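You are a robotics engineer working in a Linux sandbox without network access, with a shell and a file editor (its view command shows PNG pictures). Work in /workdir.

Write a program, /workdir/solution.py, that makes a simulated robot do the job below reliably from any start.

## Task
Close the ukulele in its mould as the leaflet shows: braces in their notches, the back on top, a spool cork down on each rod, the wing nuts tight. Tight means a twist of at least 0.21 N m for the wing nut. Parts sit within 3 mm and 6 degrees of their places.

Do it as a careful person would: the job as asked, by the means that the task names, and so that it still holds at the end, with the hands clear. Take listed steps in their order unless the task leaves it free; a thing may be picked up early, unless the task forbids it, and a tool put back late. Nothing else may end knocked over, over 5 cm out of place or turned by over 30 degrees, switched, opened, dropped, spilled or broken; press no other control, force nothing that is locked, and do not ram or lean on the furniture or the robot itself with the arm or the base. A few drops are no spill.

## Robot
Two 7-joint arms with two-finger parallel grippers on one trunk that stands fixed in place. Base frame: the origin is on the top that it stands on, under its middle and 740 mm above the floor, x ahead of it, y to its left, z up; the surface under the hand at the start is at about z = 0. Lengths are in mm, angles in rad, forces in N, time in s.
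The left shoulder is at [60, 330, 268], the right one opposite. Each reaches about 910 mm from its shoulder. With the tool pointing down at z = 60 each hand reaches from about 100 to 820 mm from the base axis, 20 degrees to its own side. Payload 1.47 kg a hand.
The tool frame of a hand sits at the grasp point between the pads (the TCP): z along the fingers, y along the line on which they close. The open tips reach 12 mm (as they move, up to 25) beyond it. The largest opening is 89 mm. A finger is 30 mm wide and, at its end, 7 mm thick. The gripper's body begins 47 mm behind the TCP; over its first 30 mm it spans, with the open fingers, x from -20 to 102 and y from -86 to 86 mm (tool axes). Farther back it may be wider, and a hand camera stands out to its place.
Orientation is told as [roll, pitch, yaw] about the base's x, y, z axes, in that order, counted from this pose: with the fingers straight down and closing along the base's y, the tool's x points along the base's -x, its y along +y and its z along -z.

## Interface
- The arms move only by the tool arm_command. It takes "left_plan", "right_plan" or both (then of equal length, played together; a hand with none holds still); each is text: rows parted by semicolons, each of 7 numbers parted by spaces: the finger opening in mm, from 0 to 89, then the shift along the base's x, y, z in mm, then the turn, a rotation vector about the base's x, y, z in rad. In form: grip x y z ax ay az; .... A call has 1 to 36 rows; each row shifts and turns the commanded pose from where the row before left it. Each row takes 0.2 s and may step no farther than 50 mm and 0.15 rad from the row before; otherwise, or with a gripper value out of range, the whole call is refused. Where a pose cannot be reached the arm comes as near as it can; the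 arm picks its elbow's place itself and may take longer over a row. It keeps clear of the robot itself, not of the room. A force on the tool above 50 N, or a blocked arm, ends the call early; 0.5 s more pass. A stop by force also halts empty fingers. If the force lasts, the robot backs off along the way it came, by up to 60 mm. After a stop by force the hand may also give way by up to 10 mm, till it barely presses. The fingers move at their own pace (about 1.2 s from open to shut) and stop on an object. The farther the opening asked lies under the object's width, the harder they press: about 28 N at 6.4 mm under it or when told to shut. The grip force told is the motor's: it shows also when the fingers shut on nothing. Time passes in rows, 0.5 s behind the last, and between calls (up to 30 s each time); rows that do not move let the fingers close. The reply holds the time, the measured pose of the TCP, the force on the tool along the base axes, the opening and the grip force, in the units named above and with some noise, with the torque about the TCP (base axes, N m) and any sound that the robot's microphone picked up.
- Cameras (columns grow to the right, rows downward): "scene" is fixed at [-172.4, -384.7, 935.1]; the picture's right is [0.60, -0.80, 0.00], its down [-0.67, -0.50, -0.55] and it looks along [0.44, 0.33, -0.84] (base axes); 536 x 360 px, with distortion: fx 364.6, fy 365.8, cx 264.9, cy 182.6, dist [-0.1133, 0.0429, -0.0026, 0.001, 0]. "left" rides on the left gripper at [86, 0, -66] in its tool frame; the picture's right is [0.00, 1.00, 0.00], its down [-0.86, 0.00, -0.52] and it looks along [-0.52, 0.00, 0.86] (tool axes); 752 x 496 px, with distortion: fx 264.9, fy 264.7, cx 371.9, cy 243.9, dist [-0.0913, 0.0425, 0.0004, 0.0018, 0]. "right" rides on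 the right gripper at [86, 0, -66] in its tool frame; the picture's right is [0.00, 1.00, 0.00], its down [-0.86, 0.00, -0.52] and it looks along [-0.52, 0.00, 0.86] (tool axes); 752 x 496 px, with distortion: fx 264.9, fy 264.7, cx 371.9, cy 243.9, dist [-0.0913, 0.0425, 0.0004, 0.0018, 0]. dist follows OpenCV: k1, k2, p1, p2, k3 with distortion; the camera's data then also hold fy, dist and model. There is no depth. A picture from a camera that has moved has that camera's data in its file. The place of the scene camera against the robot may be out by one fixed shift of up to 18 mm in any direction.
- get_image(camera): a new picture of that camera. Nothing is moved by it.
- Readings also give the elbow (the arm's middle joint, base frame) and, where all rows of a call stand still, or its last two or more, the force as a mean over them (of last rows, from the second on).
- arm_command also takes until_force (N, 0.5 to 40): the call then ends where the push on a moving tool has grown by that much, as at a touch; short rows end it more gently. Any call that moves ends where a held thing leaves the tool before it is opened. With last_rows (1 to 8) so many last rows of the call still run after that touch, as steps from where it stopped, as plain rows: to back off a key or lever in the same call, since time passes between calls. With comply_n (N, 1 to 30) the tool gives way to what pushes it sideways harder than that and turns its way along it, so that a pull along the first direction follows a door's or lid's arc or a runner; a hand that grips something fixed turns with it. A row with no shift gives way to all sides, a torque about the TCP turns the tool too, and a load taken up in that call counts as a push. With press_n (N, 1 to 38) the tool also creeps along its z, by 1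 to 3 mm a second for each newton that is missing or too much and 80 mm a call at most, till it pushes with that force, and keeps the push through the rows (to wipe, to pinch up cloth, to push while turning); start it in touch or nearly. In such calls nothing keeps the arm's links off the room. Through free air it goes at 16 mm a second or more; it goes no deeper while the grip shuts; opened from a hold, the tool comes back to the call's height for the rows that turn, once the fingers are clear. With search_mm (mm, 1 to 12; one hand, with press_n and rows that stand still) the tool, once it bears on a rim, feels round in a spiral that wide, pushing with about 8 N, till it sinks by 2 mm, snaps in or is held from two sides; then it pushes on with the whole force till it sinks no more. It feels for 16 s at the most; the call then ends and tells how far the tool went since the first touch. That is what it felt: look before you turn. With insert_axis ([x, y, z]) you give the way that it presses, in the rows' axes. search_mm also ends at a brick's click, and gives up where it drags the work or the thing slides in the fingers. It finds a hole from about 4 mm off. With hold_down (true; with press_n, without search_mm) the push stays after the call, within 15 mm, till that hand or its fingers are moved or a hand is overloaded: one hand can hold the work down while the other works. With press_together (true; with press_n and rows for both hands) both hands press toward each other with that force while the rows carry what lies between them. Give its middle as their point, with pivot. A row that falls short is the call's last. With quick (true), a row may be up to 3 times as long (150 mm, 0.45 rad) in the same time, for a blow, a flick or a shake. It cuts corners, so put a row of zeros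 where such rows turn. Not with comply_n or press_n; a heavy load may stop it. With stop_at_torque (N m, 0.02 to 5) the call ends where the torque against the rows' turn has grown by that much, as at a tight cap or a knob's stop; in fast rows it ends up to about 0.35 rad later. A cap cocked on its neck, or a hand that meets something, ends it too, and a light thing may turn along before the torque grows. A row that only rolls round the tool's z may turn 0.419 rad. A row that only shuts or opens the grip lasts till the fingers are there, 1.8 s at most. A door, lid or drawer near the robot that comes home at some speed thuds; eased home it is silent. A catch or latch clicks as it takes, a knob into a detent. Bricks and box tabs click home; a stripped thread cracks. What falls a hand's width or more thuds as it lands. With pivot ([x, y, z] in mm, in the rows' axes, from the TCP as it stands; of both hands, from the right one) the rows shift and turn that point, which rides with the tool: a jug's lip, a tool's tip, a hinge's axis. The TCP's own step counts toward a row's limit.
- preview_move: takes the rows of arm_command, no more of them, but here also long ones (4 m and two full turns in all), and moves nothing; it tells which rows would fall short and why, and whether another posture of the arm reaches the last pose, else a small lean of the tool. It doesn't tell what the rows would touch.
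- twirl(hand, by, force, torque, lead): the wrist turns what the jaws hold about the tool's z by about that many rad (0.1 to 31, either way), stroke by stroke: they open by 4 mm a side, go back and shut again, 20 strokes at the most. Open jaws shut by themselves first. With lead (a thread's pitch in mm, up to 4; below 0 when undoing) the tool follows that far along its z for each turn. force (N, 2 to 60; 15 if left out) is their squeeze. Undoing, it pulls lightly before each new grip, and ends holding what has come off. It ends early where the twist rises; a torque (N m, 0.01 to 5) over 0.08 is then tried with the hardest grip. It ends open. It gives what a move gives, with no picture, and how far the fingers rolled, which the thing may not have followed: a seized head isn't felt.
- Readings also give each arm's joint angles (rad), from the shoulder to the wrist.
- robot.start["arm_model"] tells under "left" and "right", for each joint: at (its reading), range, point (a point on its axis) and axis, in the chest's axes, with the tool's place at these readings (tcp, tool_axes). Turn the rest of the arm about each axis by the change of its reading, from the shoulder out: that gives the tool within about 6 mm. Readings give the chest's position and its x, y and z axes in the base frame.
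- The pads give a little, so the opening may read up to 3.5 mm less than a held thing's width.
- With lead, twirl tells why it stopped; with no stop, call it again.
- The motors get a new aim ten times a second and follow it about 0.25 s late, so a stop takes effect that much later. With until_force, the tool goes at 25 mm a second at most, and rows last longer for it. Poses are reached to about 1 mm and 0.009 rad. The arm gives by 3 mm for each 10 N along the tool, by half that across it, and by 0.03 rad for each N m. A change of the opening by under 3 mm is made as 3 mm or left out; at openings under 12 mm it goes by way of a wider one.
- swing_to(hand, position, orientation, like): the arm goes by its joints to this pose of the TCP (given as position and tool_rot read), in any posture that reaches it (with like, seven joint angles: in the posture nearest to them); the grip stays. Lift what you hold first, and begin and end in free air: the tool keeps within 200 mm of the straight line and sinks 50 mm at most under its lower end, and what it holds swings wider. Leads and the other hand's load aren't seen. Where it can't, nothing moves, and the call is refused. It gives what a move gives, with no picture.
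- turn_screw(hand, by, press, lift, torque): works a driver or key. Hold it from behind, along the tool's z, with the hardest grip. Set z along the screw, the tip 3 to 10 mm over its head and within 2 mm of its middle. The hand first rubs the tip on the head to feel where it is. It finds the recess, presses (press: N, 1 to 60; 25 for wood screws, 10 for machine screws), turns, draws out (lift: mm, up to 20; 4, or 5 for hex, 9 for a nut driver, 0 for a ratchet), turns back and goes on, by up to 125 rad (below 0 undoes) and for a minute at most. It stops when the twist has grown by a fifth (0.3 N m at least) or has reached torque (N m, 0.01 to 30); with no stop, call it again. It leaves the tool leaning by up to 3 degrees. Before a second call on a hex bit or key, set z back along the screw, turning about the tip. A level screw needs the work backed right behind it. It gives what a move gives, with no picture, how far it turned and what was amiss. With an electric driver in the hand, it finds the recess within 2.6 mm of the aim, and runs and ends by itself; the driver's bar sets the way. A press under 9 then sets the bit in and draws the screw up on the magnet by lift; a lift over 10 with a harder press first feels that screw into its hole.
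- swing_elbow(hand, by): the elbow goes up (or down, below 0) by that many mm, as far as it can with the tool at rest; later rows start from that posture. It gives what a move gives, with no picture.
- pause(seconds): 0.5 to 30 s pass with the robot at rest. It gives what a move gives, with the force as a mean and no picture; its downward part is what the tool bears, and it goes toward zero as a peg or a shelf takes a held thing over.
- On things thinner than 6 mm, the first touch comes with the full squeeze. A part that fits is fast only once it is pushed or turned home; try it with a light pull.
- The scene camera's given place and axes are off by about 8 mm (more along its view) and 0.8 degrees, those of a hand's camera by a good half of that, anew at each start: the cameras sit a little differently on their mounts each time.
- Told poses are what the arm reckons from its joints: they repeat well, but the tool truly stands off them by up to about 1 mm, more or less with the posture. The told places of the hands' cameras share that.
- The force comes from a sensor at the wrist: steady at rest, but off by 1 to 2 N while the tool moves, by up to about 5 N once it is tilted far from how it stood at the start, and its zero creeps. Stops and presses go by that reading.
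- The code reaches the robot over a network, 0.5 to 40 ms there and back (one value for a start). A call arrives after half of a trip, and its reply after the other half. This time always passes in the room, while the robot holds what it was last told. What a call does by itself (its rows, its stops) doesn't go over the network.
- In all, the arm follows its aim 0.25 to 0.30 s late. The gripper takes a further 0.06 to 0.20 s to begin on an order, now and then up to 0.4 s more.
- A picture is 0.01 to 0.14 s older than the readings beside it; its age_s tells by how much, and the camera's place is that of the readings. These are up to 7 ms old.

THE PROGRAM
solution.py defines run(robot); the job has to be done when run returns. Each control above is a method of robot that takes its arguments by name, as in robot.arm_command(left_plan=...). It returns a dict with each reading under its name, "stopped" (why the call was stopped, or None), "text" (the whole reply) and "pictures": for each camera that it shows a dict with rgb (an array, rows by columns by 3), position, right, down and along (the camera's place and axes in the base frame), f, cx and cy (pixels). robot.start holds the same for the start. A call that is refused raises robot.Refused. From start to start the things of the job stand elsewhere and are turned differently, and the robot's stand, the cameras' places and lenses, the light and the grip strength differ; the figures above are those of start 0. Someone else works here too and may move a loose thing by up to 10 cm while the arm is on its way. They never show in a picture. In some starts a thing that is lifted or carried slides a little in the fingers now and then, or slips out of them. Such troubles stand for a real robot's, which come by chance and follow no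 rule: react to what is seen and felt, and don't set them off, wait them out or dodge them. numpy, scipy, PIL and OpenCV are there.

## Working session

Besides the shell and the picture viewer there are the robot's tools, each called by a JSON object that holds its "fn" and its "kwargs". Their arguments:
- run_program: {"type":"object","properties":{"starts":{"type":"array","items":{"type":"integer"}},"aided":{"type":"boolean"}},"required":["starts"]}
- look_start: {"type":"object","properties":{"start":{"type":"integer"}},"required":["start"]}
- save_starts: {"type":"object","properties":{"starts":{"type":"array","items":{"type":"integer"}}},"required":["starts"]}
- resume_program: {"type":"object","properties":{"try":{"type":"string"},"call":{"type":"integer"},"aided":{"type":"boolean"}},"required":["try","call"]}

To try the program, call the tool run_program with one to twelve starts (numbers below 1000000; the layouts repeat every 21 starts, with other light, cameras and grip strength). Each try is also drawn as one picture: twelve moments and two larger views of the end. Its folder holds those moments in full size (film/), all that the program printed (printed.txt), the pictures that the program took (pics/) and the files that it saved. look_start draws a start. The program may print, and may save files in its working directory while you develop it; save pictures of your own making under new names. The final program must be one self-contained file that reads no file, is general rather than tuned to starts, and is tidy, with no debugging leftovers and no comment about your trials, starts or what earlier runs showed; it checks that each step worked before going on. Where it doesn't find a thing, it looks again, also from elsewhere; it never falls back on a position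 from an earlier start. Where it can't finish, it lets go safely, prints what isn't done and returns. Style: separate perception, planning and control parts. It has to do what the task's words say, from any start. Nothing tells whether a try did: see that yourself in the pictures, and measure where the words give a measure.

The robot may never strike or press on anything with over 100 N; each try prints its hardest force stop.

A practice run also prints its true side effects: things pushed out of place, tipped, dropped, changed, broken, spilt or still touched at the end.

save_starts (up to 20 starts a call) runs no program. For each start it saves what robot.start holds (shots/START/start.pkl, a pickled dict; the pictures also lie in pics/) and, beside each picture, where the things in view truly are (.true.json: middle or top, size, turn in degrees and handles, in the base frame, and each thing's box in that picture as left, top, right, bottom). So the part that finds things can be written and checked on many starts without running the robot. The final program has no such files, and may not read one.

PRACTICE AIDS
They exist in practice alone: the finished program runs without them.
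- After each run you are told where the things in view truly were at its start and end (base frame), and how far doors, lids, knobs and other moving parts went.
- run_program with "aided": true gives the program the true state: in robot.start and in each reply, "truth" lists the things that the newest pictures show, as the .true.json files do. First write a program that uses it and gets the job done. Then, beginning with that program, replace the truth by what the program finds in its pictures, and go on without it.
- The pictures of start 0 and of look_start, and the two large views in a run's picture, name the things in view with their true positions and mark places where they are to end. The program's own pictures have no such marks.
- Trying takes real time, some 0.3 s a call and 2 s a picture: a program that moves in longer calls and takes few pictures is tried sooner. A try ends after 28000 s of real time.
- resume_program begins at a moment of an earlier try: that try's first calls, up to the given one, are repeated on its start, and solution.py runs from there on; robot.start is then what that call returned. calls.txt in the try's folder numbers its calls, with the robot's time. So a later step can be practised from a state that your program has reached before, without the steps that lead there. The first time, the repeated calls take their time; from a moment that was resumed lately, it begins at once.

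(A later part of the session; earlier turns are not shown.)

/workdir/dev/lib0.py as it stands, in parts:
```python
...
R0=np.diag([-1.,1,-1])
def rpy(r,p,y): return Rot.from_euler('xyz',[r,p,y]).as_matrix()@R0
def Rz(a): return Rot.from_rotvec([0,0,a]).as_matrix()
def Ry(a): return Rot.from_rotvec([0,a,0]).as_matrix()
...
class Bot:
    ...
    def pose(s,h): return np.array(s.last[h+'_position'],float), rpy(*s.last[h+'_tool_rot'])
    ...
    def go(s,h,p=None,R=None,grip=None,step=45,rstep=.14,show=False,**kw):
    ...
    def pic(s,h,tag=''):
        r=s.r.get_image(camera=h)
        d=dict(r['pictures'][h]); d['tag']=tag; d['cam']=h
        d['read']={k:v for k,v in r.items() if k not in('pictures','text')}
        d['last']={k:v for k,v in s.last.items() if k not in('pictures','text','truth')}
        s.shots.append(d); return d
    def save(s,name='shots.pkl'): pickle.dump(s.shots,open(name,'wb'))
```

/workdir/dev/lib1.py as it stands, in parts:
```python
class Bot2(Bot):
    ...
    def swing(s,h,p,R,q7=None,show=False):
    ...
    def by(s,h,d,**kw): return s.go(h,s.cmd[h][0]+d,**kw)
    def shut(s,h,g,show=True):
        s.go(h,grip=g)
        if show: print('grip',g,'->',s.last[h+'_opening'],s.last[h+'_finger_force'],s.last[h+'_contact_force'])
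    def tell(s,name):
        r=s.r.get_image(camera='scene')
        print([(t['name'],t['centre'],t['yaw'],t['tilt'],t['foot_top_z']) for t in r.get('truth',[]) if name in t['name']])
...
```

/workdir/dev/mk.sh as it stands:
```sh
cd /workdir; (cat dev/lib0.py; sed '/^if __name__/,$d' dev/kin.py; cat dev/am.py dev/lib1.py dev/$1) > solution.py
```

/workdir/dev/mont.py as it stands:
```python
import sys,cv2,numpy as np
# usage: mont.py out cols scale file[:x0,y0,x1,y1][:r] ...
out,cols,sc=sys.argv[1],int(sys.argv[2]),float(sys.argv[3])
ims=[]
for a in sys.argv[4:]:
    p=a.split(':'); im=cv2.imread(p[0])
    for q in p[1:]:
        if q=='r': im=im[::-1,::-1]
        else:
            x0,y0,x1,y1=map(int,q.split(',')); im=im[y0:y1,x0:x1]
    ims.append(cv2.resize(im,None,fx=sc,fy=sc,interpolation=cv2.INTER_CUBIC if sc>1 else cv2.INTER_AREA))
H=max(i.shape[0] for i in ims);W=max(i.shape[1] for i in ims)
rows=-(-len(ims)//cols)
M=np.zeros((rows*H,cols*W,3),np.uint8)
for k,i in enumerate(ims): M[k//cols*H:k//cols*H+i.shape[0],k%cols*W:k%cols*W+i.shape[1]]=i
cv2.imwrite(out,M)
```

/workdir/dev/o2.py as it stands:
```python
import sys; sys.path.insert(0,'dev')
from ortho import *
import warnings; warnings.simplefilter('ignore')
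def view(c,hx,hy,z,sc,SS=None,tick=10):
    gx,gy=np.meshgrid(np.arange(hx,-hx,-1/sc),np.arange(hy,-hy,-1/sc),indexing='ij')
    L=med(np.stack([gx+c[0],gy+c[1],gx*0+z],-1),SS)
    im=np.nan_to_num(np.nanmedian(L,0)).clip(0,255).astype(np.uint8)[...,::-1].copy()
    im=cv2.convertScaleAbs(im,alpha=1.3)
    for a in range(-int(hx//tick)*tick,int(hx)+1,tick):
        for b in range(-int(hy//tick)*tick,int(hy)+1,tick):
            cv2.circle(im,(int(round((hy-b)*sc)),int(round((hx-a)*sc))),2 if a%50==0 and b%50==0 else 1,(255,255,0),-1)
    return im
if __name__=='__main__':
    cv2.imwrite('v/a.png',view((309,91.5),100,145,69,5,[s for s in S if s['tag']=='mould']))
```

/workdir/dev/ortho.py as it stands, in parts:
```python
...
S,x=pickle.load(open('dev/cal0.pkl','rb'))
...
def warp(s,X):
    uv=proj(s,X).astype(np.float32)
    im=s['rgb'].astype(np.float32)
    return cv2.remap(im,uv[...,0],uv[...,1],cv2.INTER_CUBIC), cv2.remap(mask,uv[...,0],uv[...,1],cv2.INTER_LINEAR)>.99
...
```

```bash
cd /workdir; cat runs/005*/printed.txt | cut -c1-330; ls runs/005*/pics/*.png | xargs -n1 basename | tr '\n' ' '; tail -1 runs/005*/calls.txt
```

```text
swing right [330, -380, 330] [330.2, -380.0, 329.6] [-0.2  -0.7   0.01  2.35  0.01  1.49 -2.33] [-0.19 -0.7   0.    2.35  0.    1.49 -2.33] t 2.5 None
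refused left [67, -102, 150] [ 1.58 -0.02 -0.03  2.3  -0.    0.86 -0.43] it found no way there; nothing moved
swing left [67, -102, 150] [66.4, -102.2, 150.0] [ 0.82 -0.03  0.73  2.3   0.03  0.86 -0.45] [ 0.93 -0.03  0.62  2.31  0.02  0.86 -0.45] t 3.1 None
go left [  67 -102   28] -> [  66.9 -101.7   28.2] err 0.4 0.003 F [0.0, 0.3, 0.0] open 29.5 0.0 None
[0.906, 0.316, 0.62, 2.379, -0.358, 0.531, -0.176]
grip 0 -> 6.8 27.6 [0.0, 0.1, 0.0]
go left [  67 -102  150] -> [  67.  -101.6  149.9] err 0.4 0.003 F [0.1, 0.2, -0.2] open 6.8 27.7 None
swing left [np.float64(308.4), np.float64(165.0), 160] [308.9, 165.2, 159.9] [ 0.59 -0.52 -0.    2.73 -0.    0.93 -2.55] [ 0.61 -0.52 -0.02  2.73 -0.01  0.93 -2.54] t 3.1 None
go left [308.4 165.  104. ] -> [307.7 164.9 104. ] err 0.7 0.004 F [-0.1, 0.1, 0.1] open 6.8 27.9 None
go left [308.4 165.   76. ] -> [308.3 164.8  84.5] err 8.5 0.004 F [-0.1, 0.2, 1.0] open 6.8 28.6 stopped in row 9 (left hand): the force on the tool changed by as much as was asked; the commanded pose now lies on the row's line, as far along as the tool got
0.0], [0.0, 1.0, 0.0], [0.0, 0.0, 1.0]]
stopped in row 9 (left hand): the force on the tool changed by as much as was asked; the commanded pose now lies on the row's line, as far along as the tool got
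grip 20 -> 19.9 0.1 [0.0, -0.3, -0.1]
[('middle brace', [308.0, 165.0, 63.0], 90.0, 0, [57.0, 70.0])]
swing left [105, 88, 150] [104.9, 87.9, 150.1] [ 1.4  -0.74 -0.01  2.89 -0.01  0.99  1.47] [ 1.38 -0.74  0.01  2.89  0.    0.99  1.45] t 5.2 None
go left [105.   88.   30.5] -> [104.9  88.3  29.9] err 0.7 0.005 F [0.0, 0.0, -0.3] open 30.0 0.1 None
[1.356, -0.284, 0.042, 3.033, 0.031, 0.394, 1.433]
grip 0 -> 6.8 27.5 [0.0, 0.2, -0.1]
go left [105  88 150] -> [104.8  88.5 149.7] err 0.6 0.003 F [0.2, -0.4, -0.4] open 6.8 27.7 None
swing left [np.float64(308.4), np.float64(30.700000000000003), 160] [307.8, 30.6, 159.9] [ 0.93 -0.18 -0.05  2.44 -0.01  0.88 -2.25] [ 0.94 -0.18 -0.06  2.44 -0.02  0.88 -2.25] t 5.0 None
go left [308.4  30.7 104. ] -> [308.8  30.6 104.3] err 0.5 0.004 F [-0.1, -0.2, -0.1] open 6.8 27.7 None
go left [308.4  30.7  76. ] -> [308.5  30.8  85.7] err 9.7 0.005 F [-0.3, -2.1, 0.2] open 6.8 27.7 stopped in row 8 (left hand): the force on the tool changed by as much as was asked; the commanded pose now lies on the row's line, as far along as the tool got
0.0], [0.0, 1.0, 0.0], [0.0, 0.0, 1.0]]
stopped in row 8 (left hand): the force on the tool changed by as much as was asked; the commanded pose now lies on the row's line, as far along as the tool got
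grip 20 -> 19.9 0.0 [0.3, -0.4, 0.1]
[('long brace', [309.0, 31.0, 63.0], -90.0, 0, [57.0, 70.0])]
swing left [80, 180, 150] [80.1, 180.3, 149.8] [ 0.92 -0.52  0.35  2.74 -2.93 -0.91  2.35] [ 0.84 -0.55  0.39  2.74 -2.89 -0.92  2.28] t 5.8 None
go left [ 80 180  28] -> [ 80.6 179.4  27.8] err 0.9 0.003 F [0.6, -0.3, 0.2] open 30.0 0.0 None
[0.674, -0.105, 0.681, 2.845, -2.967, -0.384, 2.445]
grip 0 -> 7.2 27.7 [0.1, -0.2, -0.2]
go left [ 80 180 150] -> [ 79.5 179.8 149.7] err 0.6 0.004 F [0.0, -0.2, -0.5] open 6.8 27.9 None
refused left [np.float64(308.4), np.float64(112.0), 160] [ 0.74 -0.39 -0.02  2.63 -0.01  0.9  -2.41] it found no way there; nothing moved
refused left [np.float64(308.4), np.float64(112.0), 160] [ 0.33 -0.41  0.38  2.63  0.19  0.91 -2.57] it found no way there; nothing moved
refused left [np.float64(308.4), np.float64(112.0), 160] [ 1.18 -0.43 -0.45  2.62 -0.23  0.92 -2.23] it found no way there; nothing moved
refused left [np.float64(308.4), np.float64(112.0), 160] [-0.07 -0.53  0.76  2.61  0.43  0.98 -2.77] it found no way there; nothing moved
refused left [np.float64(308.4), np.float64(112.0), 160] [ 1.6  -0.57 -0.84  2.6  -0.5   1.   -2.01] it found no way there; nothing moved
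go left [308.4 112.  104. ] -> [308.  112.2 103.3] err 0.8 0.006 F [0.3, -0.4, -0.3] open 0.0 22.6 stopped in row 6 (left hand): the held thing left the tool; the commanded pose is now the measured one
go left [308.4 112.   76. ] -> [307.8 112.3  75.7] err 0.7 0.001 F [0.0, -0.3, -0.4] open 0.0 22.4 None
8]
right_elbow: [-86.2, -303.1, 525.8]
left joints allow a turn about the tool's z of: [4.887, -2.269]
chest position: [0.0, 0.1, 268.0]
chest axes: [[1.0, 0.0, 0.0], [0.0, 1.0, 0.0], [0.0, 0.0, 1.0]]
grip 20 -> 19.9 0.2 [0.2, -0.1, -0.3]
[('short brace', [164.0, 126.0, 16.0], -70.0, 170, [2.0, 30.0])]
grip 45 -> 44.9 0.1 [-0.1, 0.0, -0.3]
swing left [325, 328, 150] [324.9, 327.9, 150.1] [-0.24 -0.66  0.25  2.84  0.19  0.96  2.93] [-0.24 -0.67  0.25  2.84  0.19  0.96  2.92] t 4.5 None
grip 0 -> 22.1 28.1 [-0.2, 0.1, 0.3]
go left [325 328 160] -> [324.6 327.9 160.4] err 0.6 0.005 F [0.6, -0.2, -0.5] open 22.1 27.5 None
go left [308.4  90.  160. ] -> [320.3 253.3 159.7] err 163.7 1.126 F [0.5, 0.0, -1.0] open 22.1 27.1 None
go left [308.4  90.  112. ] -> [319.  250.2 158.1] err 167.0 0.002 F [0.1, -0.1, -0.8] open 22.1 27.7 None
go left [308.4  90.   92. ] -> [319.2 248.5 158.1] err 172.1 0.002 F [0.3, 0.0, -0.8] open 22.1 28.1 None
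grip 40 -> 40.0 0.0 [0.3, -0.3, -0.3]
go left [319.2 248.5 248.1] -> [319.2 248.5 158.1] err 90.0 0.000 F [0.3, -0.2, -0.2] open 40.0 0.1 None
[('ukulele back', [320.0, 279.0, 47.0], -167.0, 30, [-12.0, 106.0])]
swing right [393, -136, 170] [392.8, -135.6, 169.4] [ 0.53 -0.21  0.    2.44  0.    0.91 -2.61] [ 0.52 -0.2   0.    2.44  0.    0.91 -2.62] t 1.6 None
go right [ 393 -136   29] -> [ 393.3 -135.7   28.2] err 0.9 0.005 F [0.4, 0.0, -0.1] open 54.8 0.2 None
grip 28 -> 37.6 24.1 [0.4, 0.0, 0.0]
go right [ 393 -136  170] -> [ 393.  -136.6  169.5] err 0.8 0.006 F [0.6, -0.1, -0.2] open 37.6 23.8 None
go right [399.4  35.1 131. ] -> [399.9  34.7 130.4] err 0.9 0.003 F [0.5, -0.1, -0.9] open 37.6 23.7 None
go right [399.4  35.1  95. ] -> [400.1  35.1 124.8] err 29.8 0.003 F [-0.4, -0.1, -0.5] open 37.6 24.3 stopped in row 4 (right hand): the force on the tool changed by as much as was asked; the commanded pose now lies on the row's line, as far along as the tool got
grip 50 -> 49.6 0.1 [0.3, 0.0, -0.6]
swing right [330, -85, 170] [329.8, -84.6, 169.3] [ 0.74 -0.28  0.    2.51  0.    0.92 -0.83] [ 0.68 -0.28  0.05  2.51  0.02  0.91 -0.84] t 2.4 None
go right [330 -85  29] -> [329.5 -84.9  28.6] err 0.6 0.003 F [0.3, 0.3, -0.5] open 54.4 0.1 None
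grip 28 -> 37.6 26.1 [0.4, 0.6, -0.4]
go right [330 -85 170] -> [329.  -85.3 169.5] err 1.2 0.003 F [0.4, 0.3, -0.9] open 37.6 25.8 None
go right [308.4 -41.1 131. ] -> [308.7 -40.8 130.3] err 0.8 0.004 F [0.1, 0.3, -0.9] open 37.6 25.8 None
go right [308.4 -41.1  95. ] -> [308.3 -40.5 101. ] err 6.0 0.005 F [0.1, -0.2, 0.0] open 37.6 25.6 stopped in row 12 (right hand): the force on the tool changed by as much as was asked; the commanded pose now lies on the row's line, as far along as the tool got
grip 50 -> 49.6 0.1 [0.3, 0.2, -0.4]
swing right [248, -218, 170] [248.3, -218.2, 169.8] [ 0.54 -0.92  0.    2.92  0.    1.15 -1.03] [ 0.54 -0.92 -0.01  2.91 -0.    1.15 -1.03] t 2.1 None
go right [ 248 -218   29] -> [ 247.4 -218.4   28. ] err 1.2 0.005 F [0.1, 0.2, -0.2] open 54.8 0.0 None
grip 28 -> 36.8 23.3 [0.3, 0.3, -0.6]
go right [ 248 -218  170] -> [ 247.9 -218.5  169.4] err 0.8 0.002 F [0.4, -0.2, -0.7] open 36.8 22.6 None
go right [217.4  35.1 131. ] -> [218.1  34.7 130.8] err 0.8 0.002 F [0.4, 0.3, -0.2] open 36.8 23.3 None
go right [217.4  35.1  95. ] -> [218.2  35.3 100.4] err 5.5 0.002 F [0.5, 0.2, -0.2] open 36.8 22.5 stopped in row 12 (right hand): the force on the tool changed by as much as was asked; the commanded pose now lies on the row's line, as far along as the tool got
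grip 50 -> 49.9 0.0 [0.3, 0.4, -0.5]
[('clamp spool', [309.0, -41.0, 82.0], -66.0, 0, [73.0, 91.0]), ('clamp spool', [-17.0, -84.0, 9.0], -76.0, 0, [0.0, 18.0]), ('clamp spool', [551.0, -240.0, 9.0], 87.0, 0, [0.0, 18.0]), ('clamp spool', [218.0, 35.0, 82.0], -58.0, 0, [73.0, 91.0]), ('clamp spool', [399.0, 35.0, 82.0], -99.0, 0, [73.0, 91.0])]
000_left.png 000_right.png 000_scene.png 007_left.png 012_left.png 015_left.png 018_left.png 021_left.png 022_scene.png 027_left.png 032_left.png 036_left.png 038_left.png 041_left.png 042_scene.png 047_left.png 052_left.png 059_left.png 062_left.png 065_left.png 066_scene.png 071_left.png 076_left.png 079_left.png 085_left.png 086_scene.png 092_right.png 099_right.png 101_right.png 105_right.png 109_right.png 117_right.png 119_right.png 123_right.png 127_right.png 134_right.png 137_right.png 140_right.png 141_scene.png 115 134.6 s get_image
```

```bash
cd /workdir
cat > dev/o4.py <<'E'
import sys; sys.path.insert(0,'dev')
from o2 import *
from scipy.spatial.transform import Rotation as Rot
def calib(s):
    c=x[:12].reshape(2,6)[int(s['cam']=='right')]
    R=np.array([s['right'],s['down'],s['along']]).T; u,_,v=np.linalg.svd(R); R=u@v
    s['P']=s['position']+R@c[:3]; s['R']=R@Rot.from_rotvec(c[3:]/1000).as_matrix(); return s
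if __name__=='__main__':
  N=[calib(s) for s in pickle.load(open('runs/003_start0/shots.pkl','rb')) if s['tag']=='nut']
  out=[]
  for c,yaw,s,z in [((199,-119),-173,N[1],8.5),((199,-119),-173,N[3],8.5),((256,-139),50,N[0],8.5),((256,-139),50,N[3],8.5)]:
    a=np.radians(yaw); ex=np.array([np.cos(a),np.sin(a),0]); ey=np.array([np.sin(a),-np.cos(a),0]); sc=16
    vv,uu=np.meshgrid(np.arange(13,-13,-1/sc),np.arange(-22,22,1/sc),indexing='ij')
    im,m=warp(s,np.r_[c,z]+uu[...,None]*ex+vv[...,None]*ey); im=im.clip(0,255).astype(np.uint8)[...,::-1].copy()
    for u in range(-20,21,2):
        for v in range(-12,13,2): cv2.circle(im,(int((u+22)*sc),int((13-v)*sc)),2 if u%10==0 and v%10==0 else 1,(255,255,0),-1)
    out.append(im); print(s['P']-np.r_[c,z])
  cv2.imwrite('v/a.png',np.vstack([np.hstack(out[:2]),np.hstack(out[2:])]))
E
python3 dev/o4.py; P=runs/005_start0/pics;  python3 dev/mont.py v/b.png 3 1.6 $P/015_left.png:216,150,536,400 $P/018_left.png:216,150,536,400 $P/021_left.png:216,150,536,400 $P/099_right.png:216,150,536,400 $P/119_right.png:216,150,536,400 $P/123_right.png:216,150,536,400
```

```text
[-27.77171454 -19.42874224  82.91026952]
[-7.36479446 35.10710005 92.60940753]
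[-5.06965979e+01 -4.10525083e-02  9.33010601e+01]
[-64.36479446  55.10710005  92.60940753]
```

View /workdir/v/a.png

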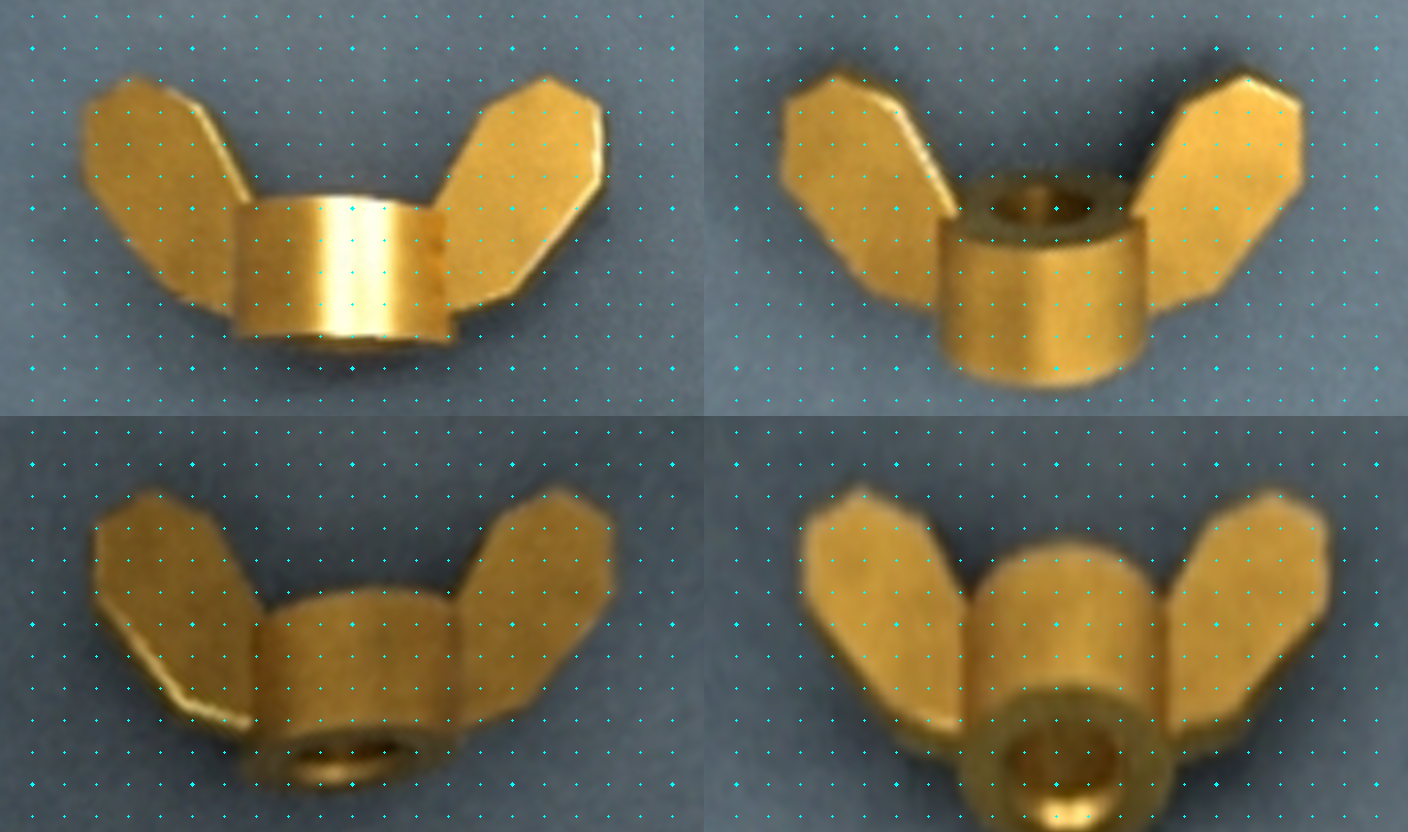

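View /workdir/v/b.png

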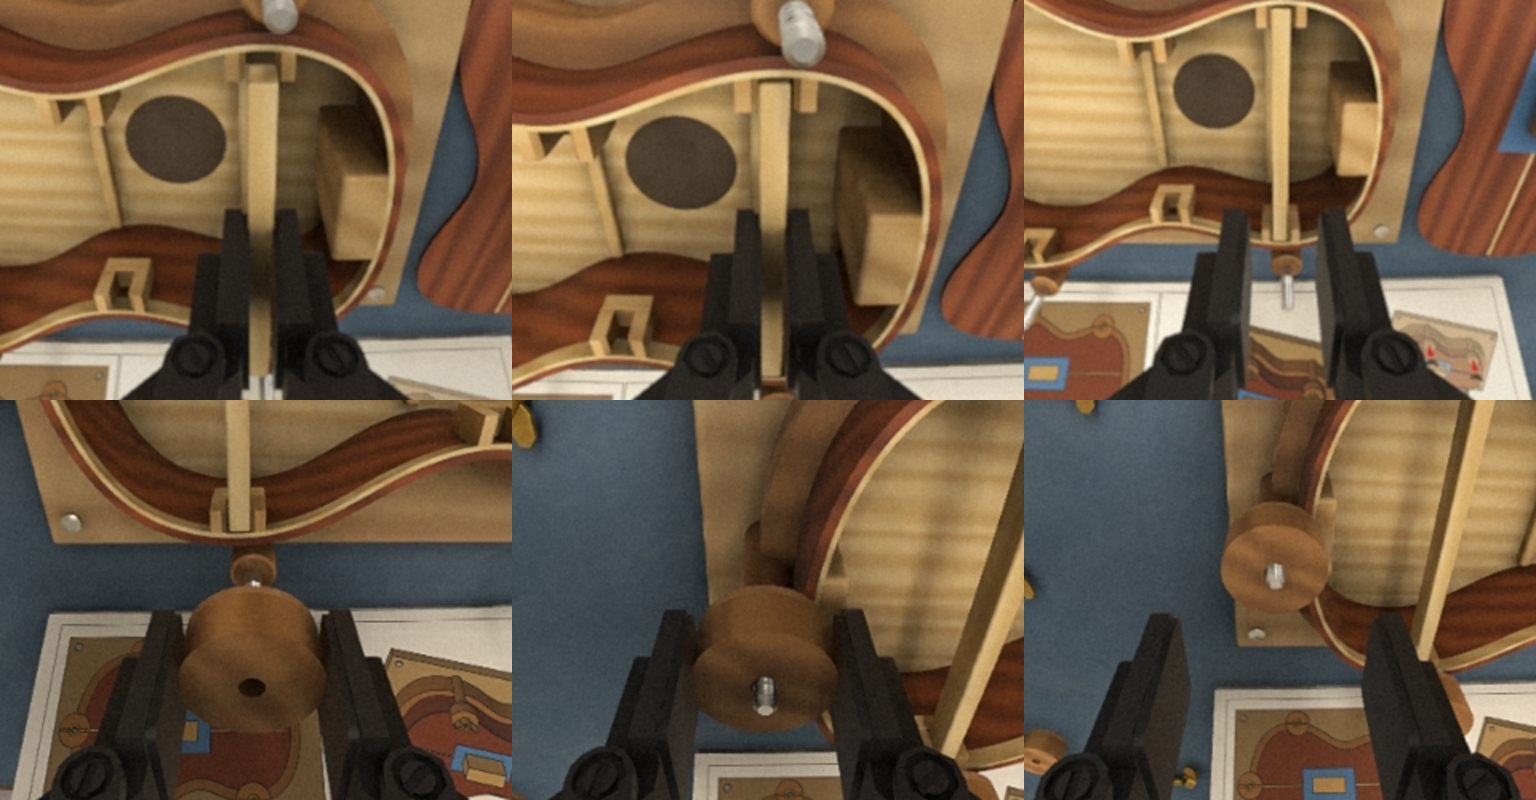

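```bash
cd /workdir
cat > dev/e4.py <<'E'
def run(robot):
    b=Bot2(robot); h='right'
    b.go(h,[250,-100,200])
    for c,yaw,st,az,th in [((256,-139),50,(455,-160),0,62),((373,-206),66,(455,-225),0,58)]:
        a=np.array([math.cos(D(yaw-90)),math.sin(D(yaw-90)),0]); R=rpy(0,0,D(yaw+90))
        hub=np.r_[c,7]-8.5*a
        p=hub+a*(12.5+8); p[2]=25.7
        b.shut(h,46,False); b.swing(h,[p[0],p[1],170],R,show=True); b.go(h,[p[0],p[1],70]); b.go(h,p+[0,0,1],step=15,show=True); b.shut(h,22); b.pic(h,'held')
        inh=R.T@(hub-b.pose(h)[0]); print(inh)
        b.go(h,[p[0],p[1],170],step=25,show=True)
        R2=Rz(az)@Ry(-D(th))@R0
        low=inh+[0,0,6.5]
        p2=np.r_[st,0]-R2@low
        b.swing(h,p2+[0,0,170],rpy(0,0,az),show=True)
        b.swing(h,p2+[0,0,130],R2,show=True)
        b.go(h,p2+[0,0,8],step=25,show=True); print(b.last[h+'_joint angles'],b.last[h+'_elbow']);b.pic(h,'low')
        b.go(h,p2+[0,0,-3],step=2,until_force=2,show=True); b.pic(h,'down'); b.pic('scene')
        b.shut(h,44); b.pic(h,'open'); b.by(h,[0,0,130],step=20); b.tell('nut')
        b.swing(h,[st[0],st[1],170],rpy(0,0,0),show=True); b.go(h,[st[0]+20,st[1],60]); d=b.pic(h,'stand'); print([t for t in d['read']['truth'] if 'nut' in t['name']]); b.by(h,[0,0,110])
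    b.save()
E
sh dev/mk.sh e4.py
```

```text
(no output)
```

{"fn": "resume_program", "kwargs": {"try": "runs/005_start0", "call": 114, "aided": true}}

```text
start 0: the program ran to its end; ended at 196 s after 45 calls; force stops 2, the hardest at 50 N; side effects: amp rectifier tipped; amp rectifier was pushed out of place; picture: runs/006_start0/film.png
truly, at the start (base frame, mm): middle brace middle [67.0, -102.0, 7.0], turned 156.0 degrees; short brace middle [80.0, 180.0, 7.0], turned -18.0 degrees; long brace middle [105.0, 88.0, 9.0], turned 94.0 degrees; ukulele back middle [325.0, 328.0, 13.0], turned 176.0 degrees; clamp spool middle [330.0, -85.0, 9.0], turned -157.0 degrees; clamp spool middle [-17.0, -84.0, 9.0], turned -76.0 degrees; clamp spool middle [551.0, -240.0, 9.0], turned 87.0 degrees; clamp spool middle [248.0, -218.0, 9.0], turned -149.0 degrees; clamp spool middle [393.0, -136.0, 9.0], turned -100.0 degrees; wing nut middle [256.0, -139.0, 7.0], turned 50.0 degrees; wing nut middle [199.0, -119.0, 7.0], turned -173.0 degrees; wing nut middle [54.0, -220.0, 7.0], turned 164.0 degrees; wing nut middle [590.0, -121.0, 7.0], turned -38.0 degrees; wing nut middle [373.0, -206.0, 7.0], turned 66.0 degrees; rectifier valve middle [368.0, -289.0, 57.0], turned -90.0 degrees; ukulele leaflet middle [566.0, 127.0, 133.0], turned -89.0 degrees
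truly, at the end (base frame, mm): middle brace middle [309.0, 166.0, 63.0], turned 90.0 degrees; short brace middle [295.0, 114.0, 29.0], turned -26.0 degrees; long brace middle [308.0, 30.0, 63.0], turned -90.0 degrees; ukulele back middle [313.0, 290.0, 46.0], turned -161.0 degrees; clamp spool middle [308.0, -40.0, 82.0], turned -64.0 degrees; clamp spool middle [-17.0, -84.0, 9.0], turned -76.0 degrees; clamp spool middle [551.0, -240.0, 9.0], turned 87.0 degrees; clamp spool middle [218.0, 36.0, 82.0], turned -59.0 degrees; clamp spool middle [398.0, 35.0, 82.0], turned -97.0 degrees; wing nut middle [466.0, -168.0, 9.0], turned -100.0 degrees; wing nut middle [199.0, -119.0, 7.0], turned -173.0 degrees; wing nut middle [54.0, -220.0, 7.0], turned 164.0 degrees; wing nut middle [590.0, -121.0, 7.0], turned -38.0 degrees; wing nut middle [506.0, -230.0, 6.0], turned -110.0 degrees; small valve middle [368.0, -343.0, 43.0], turned -90.0 degrees; rectifier valve middle [333.0, -332.0, 38.0], turned -45.0 degrees
': 66.0, 'tilt': 90, 'foot_top_z': [0.0, 14.0]}]
swing right [np.float64(383.96254549171124), np.float64(-210.8808397169096), 170] [383.8, -211.0, 169.7] [ 0.34 -0.35  0.02  2.57  0.01  0.92  0.77] [ 0.32 -0.35  0.03  2.57  0.01  0.92  0.76] t 4.7 None
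go right [ 384.  -210.9   26.7] -> [ 384.4 -211.1   27.3] err 0.8 0.003 F [0.2, 0.8, 0.1] open 46.8 0.1 None
grip 22 -> 32.9 28.0 [0.1, 0.6, -0.1]
[-20.89742055  -0.06295777  20.2       ]
go right [ 384.  -210.9  170. ] -> [ 383.4 -211.7  170.5] err 1.1 0.003 F [0.1, 0.6, -0.7] open 32.9 27.6 None
swing right [ 421.28317011 -224.93704223  166.42682664] [421.5, -225.1, 166.6] [ 0.3  -0.23 -0.02  2.47 -0.01  0.9  -2.85] [ 0.35 -0.23 -0.06  2.47 -0.02  0.91 -2.85] t 4.8 None
swing right [ 421.28317011 -224.93704223  126.42682664] [421.3, -225.0, 126.0] [ 0.36 -0.34  0.02  2.91 -2.45  0.51 -0.41] [ 0.39 -0.34 -0.02  2.91 -2.44  0.51 -0.44] t 3.6 None
go right [ 421.3 -224.9    4.4] -> [ 420.5 -224.9   46. ] err 41.6 0.011 F [-0.4, 1.6, 0.0] open 32.9 27.7 stopped in row 5 (right hand): the force on the tool passed its limit at 50 N (the readings are from after the stop); the commanded pose is now the measured one
[0.456, 0.035, -0.002, 2.882, -2.606, 0.801, -0.134] [116.1, -303.1, 559.0]
go right [ 421.3 -224.9   -6.6] -> [ 421.2 -225.4   46.4] err 53.0 0.008 F [2.0, -0.2, -0.2] open 32.9 27.5 stopped in row 1 (right hand): the force on the tool changed by as much as was asked; the commanded pose now lies on the row's line, as far along as the tool got
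grip 44 -> 43.6 0.0 [0.8, -0.7, 1.5]
[('wing nut', [466.0, -168.0, 9.0], -100.0, 0, [0.0, 17.0]), ('wing nut', [199.0, -119.0, 7.0], -173.0, 90, [0.0, 14.0]), ('wing nut', [590.0, -121.0, 7.0], -38.0, 90, [0.0, 14.0]), ('wing nut', [506.0, -230.0, 6.0], -110.0, 121, [-5.0, 16.0])]
swing right [455, -225, 170] [454.8, -224.9, 169.6] [ 0.32 -0.13 -0.06  2.36 -0.01  0.91 -2.87] [ 0.37 -0.13 -0.1   2.36 -0.02  0.91 -2.87] t 3.4 None
[{'name': 'wing nut', 'centre': [466.0, -168.0, 9.0], 'size': [33.0, 14.0, 17.0], 'yaw': -100.0, 'tilt': 0, 'foot_top_z': [0.0, 17.0]}, {'name': 'wing nut', 'centre': [199.0, -119.0, 7.0], 'size': [33.0, 14.0, 17.0], 'yaw': -173.0, 'tilt': 90, 'foot_top_z': [0.0, 14.0]}, {'name': 'wing nut', 'centre': [590.0, -121.0, 7.0], 'size': [33.0, 14.0, 17.0], 'yaw': -38.0, 'tilt': 90, 'foot_top_z': [0.0, 14.0]}, {'name': 'wing nut', 'centre': [506.0, -230.0, 6.0], 'size': [33.0, 14.0, 17.0], 'yaw': -110.0, 'tilt': 121, 'foot_top_z': [-5.0, 16.0]}]
```

```bash
cd /workdir; cat runs/006*/printed.txt | cut -c1-530 | head -22; ls runs/006*/pics/*.png | xargs -n1 basename | tr '\n' ' '; tail -1 runs/006*/calls.txt
```

```text
swing right [np.float64(265.1925333174277), np.float64(-146.71345131623846), 170] [265.5, -146.8, 169.9] [ 0.73 -0.64  0.    2.77  0.    1.01  1.43] [ 0.69 -0.64  0.04  2.77  0.03  1.    1.4 ] t 4.8 None
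go right [ 265.2 -146.7   26.7] -> [ 264.8 -147.2   27.1] err 0.7 0.004 F [0.2, 0.0, -0.4] open 46.0 0.1 None
grip 22 -> 32.9 27.3 [0.2, 0.0, -0.5]
[-20.46009642  -0.40754582  20.1       ]
go right [ 265.2 -146.7  170. ] -> [ 264.8 -147.6  170.2] err 1.0 0.004 F [0.4, 0.4, -0.6] open 32.9 27.3 None
swing right [ 421.90816059 -159.59245418  164.42275069] [421.6, -159.2, 164.6] [ 0.49 -0.15 -0.05  2.4  -0.01  0.89 -2.69] [ 0.53 -0.15 -0.09  2.4  -0.01  0.9  -2.69] t 5.4 None
swing right [ 421.90816059 -159.59245418  124.42275069] [421.6, -159.6, 124.5] [ 0.68 -0.2  -0.02  2.85 -2.19  0.74 -0.45] [ 0.66 -0.2   0.    2.85 -2.19  0.73 -0.45] t 3.3 None
go right [ 421.9 -159.6    2.4] -> [ 423.2 -158.9   55.3] err 52.9 0.010 F [1.6, 1.1, 0.3] open 32.9 27.2 stopped in row 5 (right hand): the force on the tool passed its limit at 50 N (the readings are from after the stop); the commanded pose is now the measured one
[0.675, 0.108, 0.031, 2.796, -2.325, 0.902, -0.199] [124.1, -276.0, 553.9]
go right [ 421.9 -159.6   -8.6] -> [ 423.3 -159.6   53.8] err 62.4 0.003 F [-1.2, -1.7, 6.8] open 32.9 27.6 stopped in row 1 (right hand): the force on the tool changed by as much as was asked; the commanded pose now lies on the row's line, as far along as the tool got
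grip 44 -> 43.6 0.1 [1.0, -0.4, 0.5]
[('wing nut', [466.0, -168.0, 9.0], -100.0, 0, [0.0, 17.0]), ('wing nut', [199.0, -119.0, 7.0], -173.0, 90, [0.0, 14.0]), ('wing nut', [590.0, -121.0, 7.0], -38.0, 90, [0.0, 14.0]), ('wing nut', [373.0, -206.0, 7.0], 66.0, 90, [0.0, 14.0])]
swing right [455, -160, 170] [454.7, -159.9, 169.7] [ 0.42 -0.06 -0.01  2.28 -0.    0.92 -2.73] [ 0.46 -0.06 -0.05  2.29 -0.    0.92 -2.73] t 3.0 None
[{'name': 'wing nut', 'centre': [466.0, -168.0, 9.0], 'size': [33.0, 14.0, 17.0], 'yaw': -100.0, 'tilt': 0, 'foot_top_z': [0.0, 17.0]}, {'name': 'wing nut', 'centre': [199.0, -119.0, 7.0], 'size': [33.0, 14.0, 17.0], 'yaw': -173.0, 'tilt': 90, 'foot_top_z': [0.0, 14.0]}, {'name': 'wing nut', 'centre': [590.0, -121.0, 7.0], 'size': [33.0, 14.0, 17.0], 'yaw': -38.0, 'tilt': 90, 'foot_top_z': [0.0, 14.0]}, {'name': 'wing nut', 'centre': [373.0, -206.0, 7.0], 'size': [33.0, 14.0, 17.0], 'yaw': 66.0, 'tilt': 90, 'foot_top_z': [0.
swing right [np.float64(383.96254549171124), np.float64(-210.8808397169096), 170] [383.8, -211.0, 169.7] [ 0.34 -0.35  0.02  2.57  0.01  0.92  0.77] [ 0.32 -0.35  0.03  2.57  0.01  0.92  0.76] t 4.7 None
go right [ 384.  -210.9   26.7] -> [ 384.4 -211.1   27.3] err 0.8 0.003 F [0.2, 0.8, 0.1] open 46.8 0.1 None
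grip 22 -> 32.9 28.0 [0.1, 0.6, -0.1]
[-20.89742055  -0.06295777  20.2       ]
go right [ 384.  -210.9  170. ] -> [ 383.4 -211.7  170.5] err 1.1 0.003 F [0.1, 0.6, -0.7] open 32.9 27.6 None
swing right [ 421.28317011 -224.93704223  166.42682664] [421.5, -225.1, 166.6] [ 0.3  -0.23 -0.02  2.47 -0.01  0.9  -2.85] [ 0.35 -0.23 -0.06  2.47 -0.02  0.91 -2.85] t 4.8 None
swing right [ 421.28317011 -224.93704223  126.42682664] [421.3, -225.0, 126.0] [ 0.36 -0.34  0.02  2.91 -2.45  0.51 -0.41] [ 0.39 -0.34 -0.02  2.91 -2.44  0.51 -0.44] t 3.6 None
go right [ 421.3 -224.9    4.4] -> [ 420.5 -224.9   46. ] err 41.6 0.011 F [-0.4, 1.6, 0.0] open 32.9 27.7 stopped in row 5 (right hand): the force on the tool passed its limit at 50 N (the readings are from after the stop); the commanded pose is now the measured one
135_right.png 144_right.png 150_right.png 152_right.png 153_scene.png 155_right.png 157_scene.png 160_right.png 168_right.png 174_right.png 176_right.png 177_scene.png 179_right.png 181_scene.png 184_right.png 159 195.6 s arm_command
```

```bash
cd /workdir; P=runs/006_start0/pics;  python3 dev/mont.py v/b.png 2 1.3 $P/153_scene.png $P/177_scene.png $P/150_right.png:108,100,644,460 $P/160_right.png:108,100,644,460
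```

```text
(no output)
```

View /workdir/v/b.png

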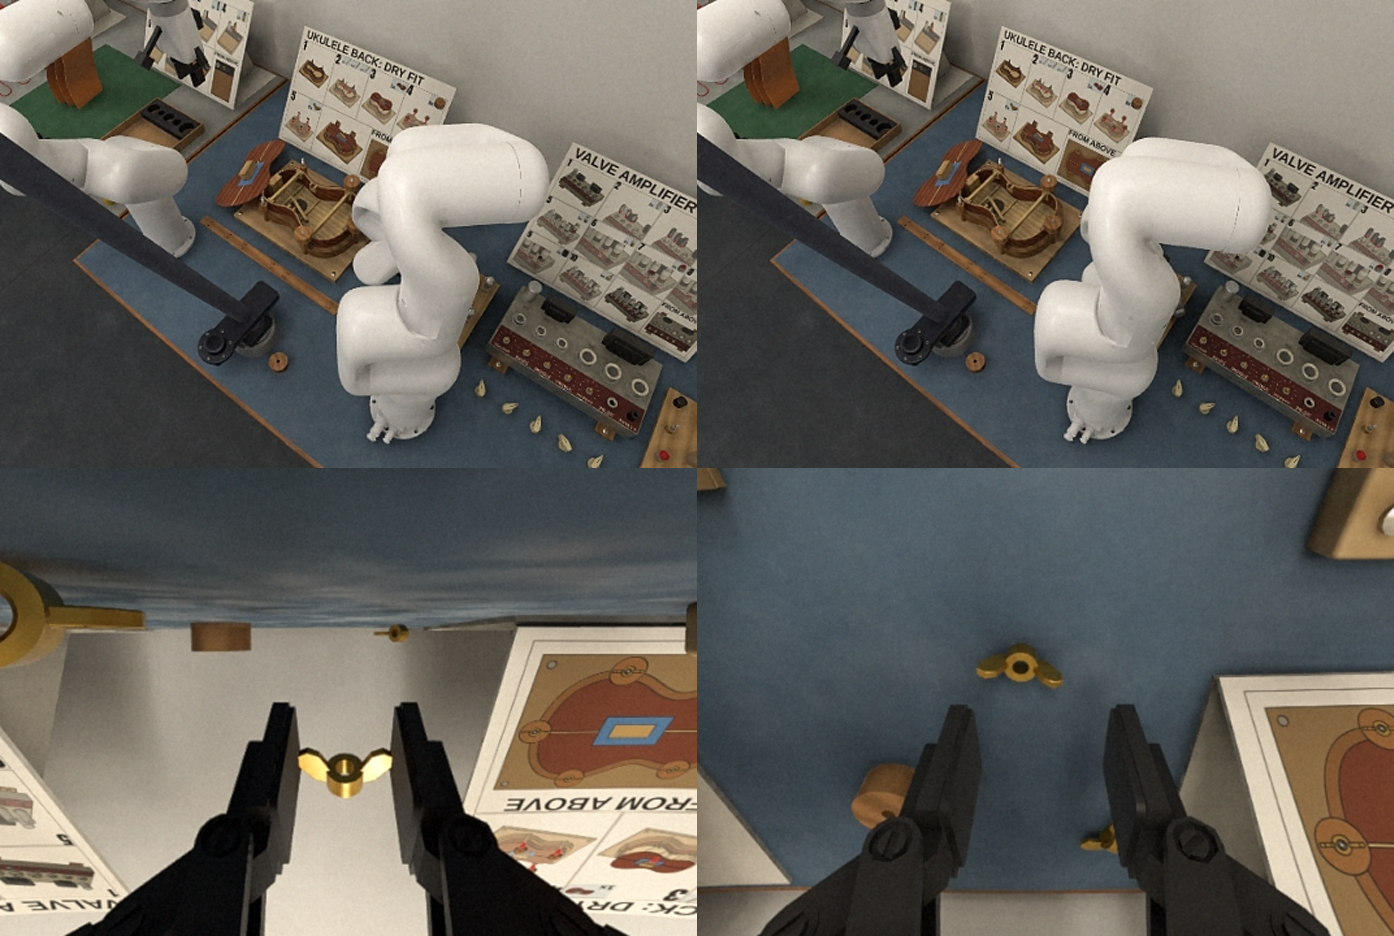

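```bash
cd /workdir
cat > dev/e5.py <<'E'
def run(robot):
    b=Bot2(robot); h='right'
    b.go(h,[500,-230,70]); b.pic(h,'121'); b.go(h,[520,-230,45]); b.pic(h,'121'); b.by(h,[0,0,120])
    R=rpy(0,0,D(-10))
    b.shut(h,46,False); b.swing(h,[466,-168,170],R,show=True); b.go(h,[466,-168,70]); b.go(h,[466,-168,30],step=15,show=True); b.shut(h,22); b.pic(h,'held')
    b.go(h,[466,-168,160],step=25)
    rod=np.array([217.9,35.3])
    b.go(h,[*rod,160],rpy(0,0,D(-90)));b.go(h,[*rod,134],show=True); b.pic(h,'over')
    b.go(h,[*rod,115],step=2,until_force=4,show=True); b.pic(h,'on')
    for k in range(3):
        r=robot.twirl(hand=h,by=20,lead=1.0,torque=0.3)
        print([l for l in r['text'].split('\n') if not l.startswith('left') and not l.startswith('chest')]); b.last=r; b.cmd[h]=b.pose(h)
        d=b.pic(h,'tw'); print([t for t in d['read']['truth'] if 'nut' in t['name']][:1])
        if r['stopped']: break
    b.shut(h,46); b.by(h,[0,0,50]); b.pic(h,'done'); b.tell('nut')
    for c,yaw,st,az,th in [((199,-119),-173,(455,-150),180,62)]:
        a=np.array([math.cos(D(yaw-90)),math.sin(D(yaw-90)),0]); R=rpy(0,0,D(yaw+90))
        hub=np.r_[c,7]-8.5*a
        p=hub+a*(12.5+8); p[2]=25.7
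        b.shut(h,46,False); b.swing(h,[p[0],p[1],170],R,show=True); b.go(h,[p[0],p[1],70]); b.go(h,p+[0,0,0],step=15,show=True); b.shut(h,22); b.pic(h,'held')
        inh=R.T@(hub-b.pose(h)[0]); print(inh)
        b.go(h,[p[0],p[1],170],step=25,show=True)
        R2=Rz(D(az))@Ry(D(th))@R0
        low=inh+[0,0,6.5]
        p2=np.r_[st,0]-R2@low
        b.swing(h,p2+[0,0,170],rpy(0,0,D(az)),show=True)
        b.swing(h,p2+[0,0,130],R2,show=True)
        b.go(h,p2+[0,0,8],step=25,show=True,until_force=8); print(b.last[h+'_joint angles'],b.last[h+'_elbow']);b.pic(h,'low')
        b.go(h,p2+[0,0,-3],step=2,until_force=2,show=True); b.pic(h,'down'); b.pic('scene')
        b.shut(h,44); b.pic(h,'open'); b.by(h,[0,0,130],step=20); b.tell('nut')
    b.save()
E
sh dev/mk.sh e5.py
```

```text
(no output)
```

{"fn": "resume_program", "kwargs": {"try": "runs/006_start0", "call": 159, "aided": true}}

```text
start 0: the program ran to its end; ended at 412 s after 46 calls; force stops 2, the hardest at 50 N; side effects: amp rectifier tipped; amp rectifier was pushed out of place; picture: runs/007_start0/film.png
truly, at the start (base frame, mm): middle brace middle [67.0, -102.0, 7.0], turned 156.0 degrees; short brace middle [80.0, 180.0, 7.0], turned -18.0 degrees; long brace middle [105.0, 88.0, 9.0], turned 94.0 degrees; ukulele back middle [325.0, 328.0, 13.0], turned 176.0 degrees; clamp spool middle [330.0, -85.0, 9.0], turned -157.0 degrees; clamp spool middle [-17.0, -84.0, 9.0], turned -76.0 degrees; clamp spool middle [551.0, -240.0, 9.0], turned 87.0 degrees; clamp spool middle [248.0, -218.0, 9.0], turned -149.0 degrees; clamp spool middle [393.0, -136.0, 9.0], turned -100.0 degrees; wing nut middle [256.0, -139.0, 7.0], turned 50.0 degrees; wing nut middle [199.0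, -119.0, 7.0], turned -173.0 degrees; wing nut middle [54.0, -220.0, 7.0], turned 164.0 degrees; wing nut middle [590.0, -121.0, 7.0], turned -38.0 degrees; wing nut middle [373.0, -206.0, 7.0], turned 66.0 degrees; rectifier valve middle [368.0, -289.0, 57.0], turned -90.0 degrees; ukulele leaflet middle [566.0, 127.0, 133.0], turned -89.0 degrees
truly, at the end (base frame, mm): middle brace middle [309.0, 166.0, 63.0], turned 90.0 degrees; short brace middle [295.0, 114.0, 29.0], turned -26.0 degrees; long brace middle [308.0, 30.0, 63.0], turned -90.0 degrees; ukulele back middle [313.0, 290.0, 46.0], turned -161.0 degrees; clamp spool middle [308.0, -40.0, 82.0], turned -64.0 degrees; clamp spool middle [-17.0, -84.0, 9.0], turned -76.0 degrees; clamp spool middle [551.0, -240.0, 9.0], turned 87.0 degrees; clamp spool middle [218.0, 36.0, 82.0], turned -59.0 degrees; clamp spool middle [398.0, 35.0, 82.0], turned -97.0 degrees; wing nut middle [218.0, 35.0, 99.0], turned -178.0 degrees; wing nut middle [448.0, -150.0, 9.0], turned 90.0 degrees; wing nut middle [590.0, -121.0, 7.0], turned -38.0 degrees; wing nut middle [472.0, -227.0, 9.0], turned -109.0 degrees; small valve middle [368.0, -343.0, 43.0], turned -90.0 degrees; valve block middle [283.0, -315.0, 10.0], turned -90.0 degrees; ukulele leaflet middle [566.0, 127.0, 133.0], turned -89.0 degrees
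: [-0.01, -0.86, 0.12]', 'right_ft_torque: [0.08, -0.09, 0.01]', 'right_opening: 12.8', 'right_finger_force: 27.7', 'right_joint angles: [0.225, -0.103, 0.925, 2.456, 0.152, 0.759, 0.695]', 'right_elbow: [52.1, -289.0, 562.9]', 'stops so far: 2, the hardest at 50 N', 'fingers rolled: 4.049', 'strokes: 3', 'stopped: the grip shut on nothing']
[{'name': 'wing nut', 'centre': [218.0, 35.0, 99.0], 'size': [33.0, 14.0, 17.0], 'yaw': -178.0, 'tilt': 0, 'foot_top_z': [91.0, 108.0]}]
grip 46 -> 46.0 0.0 [-0.4, 0.1, -0.1]
[('wing nut', [218.0, 35.0, 99.0], -178.0, 0, [91.0, 108.0]), ('wing nut', [199.0, -119.0, 7.0], -173.0, 90, [0.0, 14.0]), ('wing nut', [54.0, -220.0, 7.0], 164.0, 90, [0.0, 14.0]), ('wing nut', [472.0, -227.0, 9.0], -109.0, 0, [0.0, 17.0])]
swing right [np.float64(197.53756787913824), np.float64(-107.08944618030412), 170] [197.3, -107.3, 170.5] [ 1.02 -0.7  -0.    2.81 -0.    1.03 -0.67] [ 1.   -0.7   0.01  2.81  0.01  1.03 -0.68] t 2.2 None
go right [ 197.5 -107.1   25.7] -> [ 197.2 -107.6   25.7] err 0.6 0.002 F [-0.5, -0.4, -0.3] open 46.0 0.1 None
grip 22 -> 32.9 27.1 [-0.3, -0.1, -0.1]
[-20.22071324   0.27364407  18.9       ]
go right [ 197.5 -107.1  170. ] -> [ 197.2 -107.9  170. ] err 0.9 0.002 F [-0.3, -0.4, 0.0] open 32.9 27.2 None
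swing right [ 442.06618099 -149.72635593  199.77840778] [441.8, -150.3, 200.1] [ 0.48 -0.12 -0.04  2.26 -0.01  1.    0.45] [ 0.48 -0.12 -0.04  2.26 -0.01  1.    0.45] t 2.0 None
refused right [ 442.06618099 -149.72635593  159.77840778] [ 0.97  0.22 -0.    2.82  1.02 -1.03 -0.09] it found no way there; nothing moved
swing right [ 442.06618099 -149.72635593  159.77840778] [442.0, -149.7, 159.7] [ 0.61 -0.26  0.01  2.78 -2.12  0.64  2.55] [ 0.59 -0.26  0.03  2.78 -2.11  0.63  2.54] t 3.3 None
go right [ 442.1 -149.7   37.8] -> [ 442.  -149.6   37.6] err 0.2 0.004 F [-0.5, -0.3, -0.3] open 32.9 27.0 None
[0.625, 0.234, 0.073, 2.717, -2.36, 0.955, 2.979] [154.1, -257.0, 541.0]
go right [ 442.1 -149.7   26.8] -> [ 442.6 -149.5   30.2] err 3.5 0.004 F [-0.1, -0.2, 0.1] open 32.9 26.5 stopped in row 6 (right hand): the force on the tool changed by as much as was asked; the commanded pose now lies on the row's line, as far along as the tool got
grip 44 -> 43.6 0.0 [-0.3, -0.3, -0.2]
[('wing nut', [218.0, 35.0, 99.0], -178.0, 0, [91.0, 108.0]), ('wing nut', [448.0, -150.0, 9.0], 90.0, 0, [0.0, 17.0]), ('wing nut', [590.0, -121.0, 7.0], -38.0, 90, [0.0, 14.0]), ('wing nut', [472.0, -227.0, 9.0], -109.0, 0, [0.0, 17.0])]
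```

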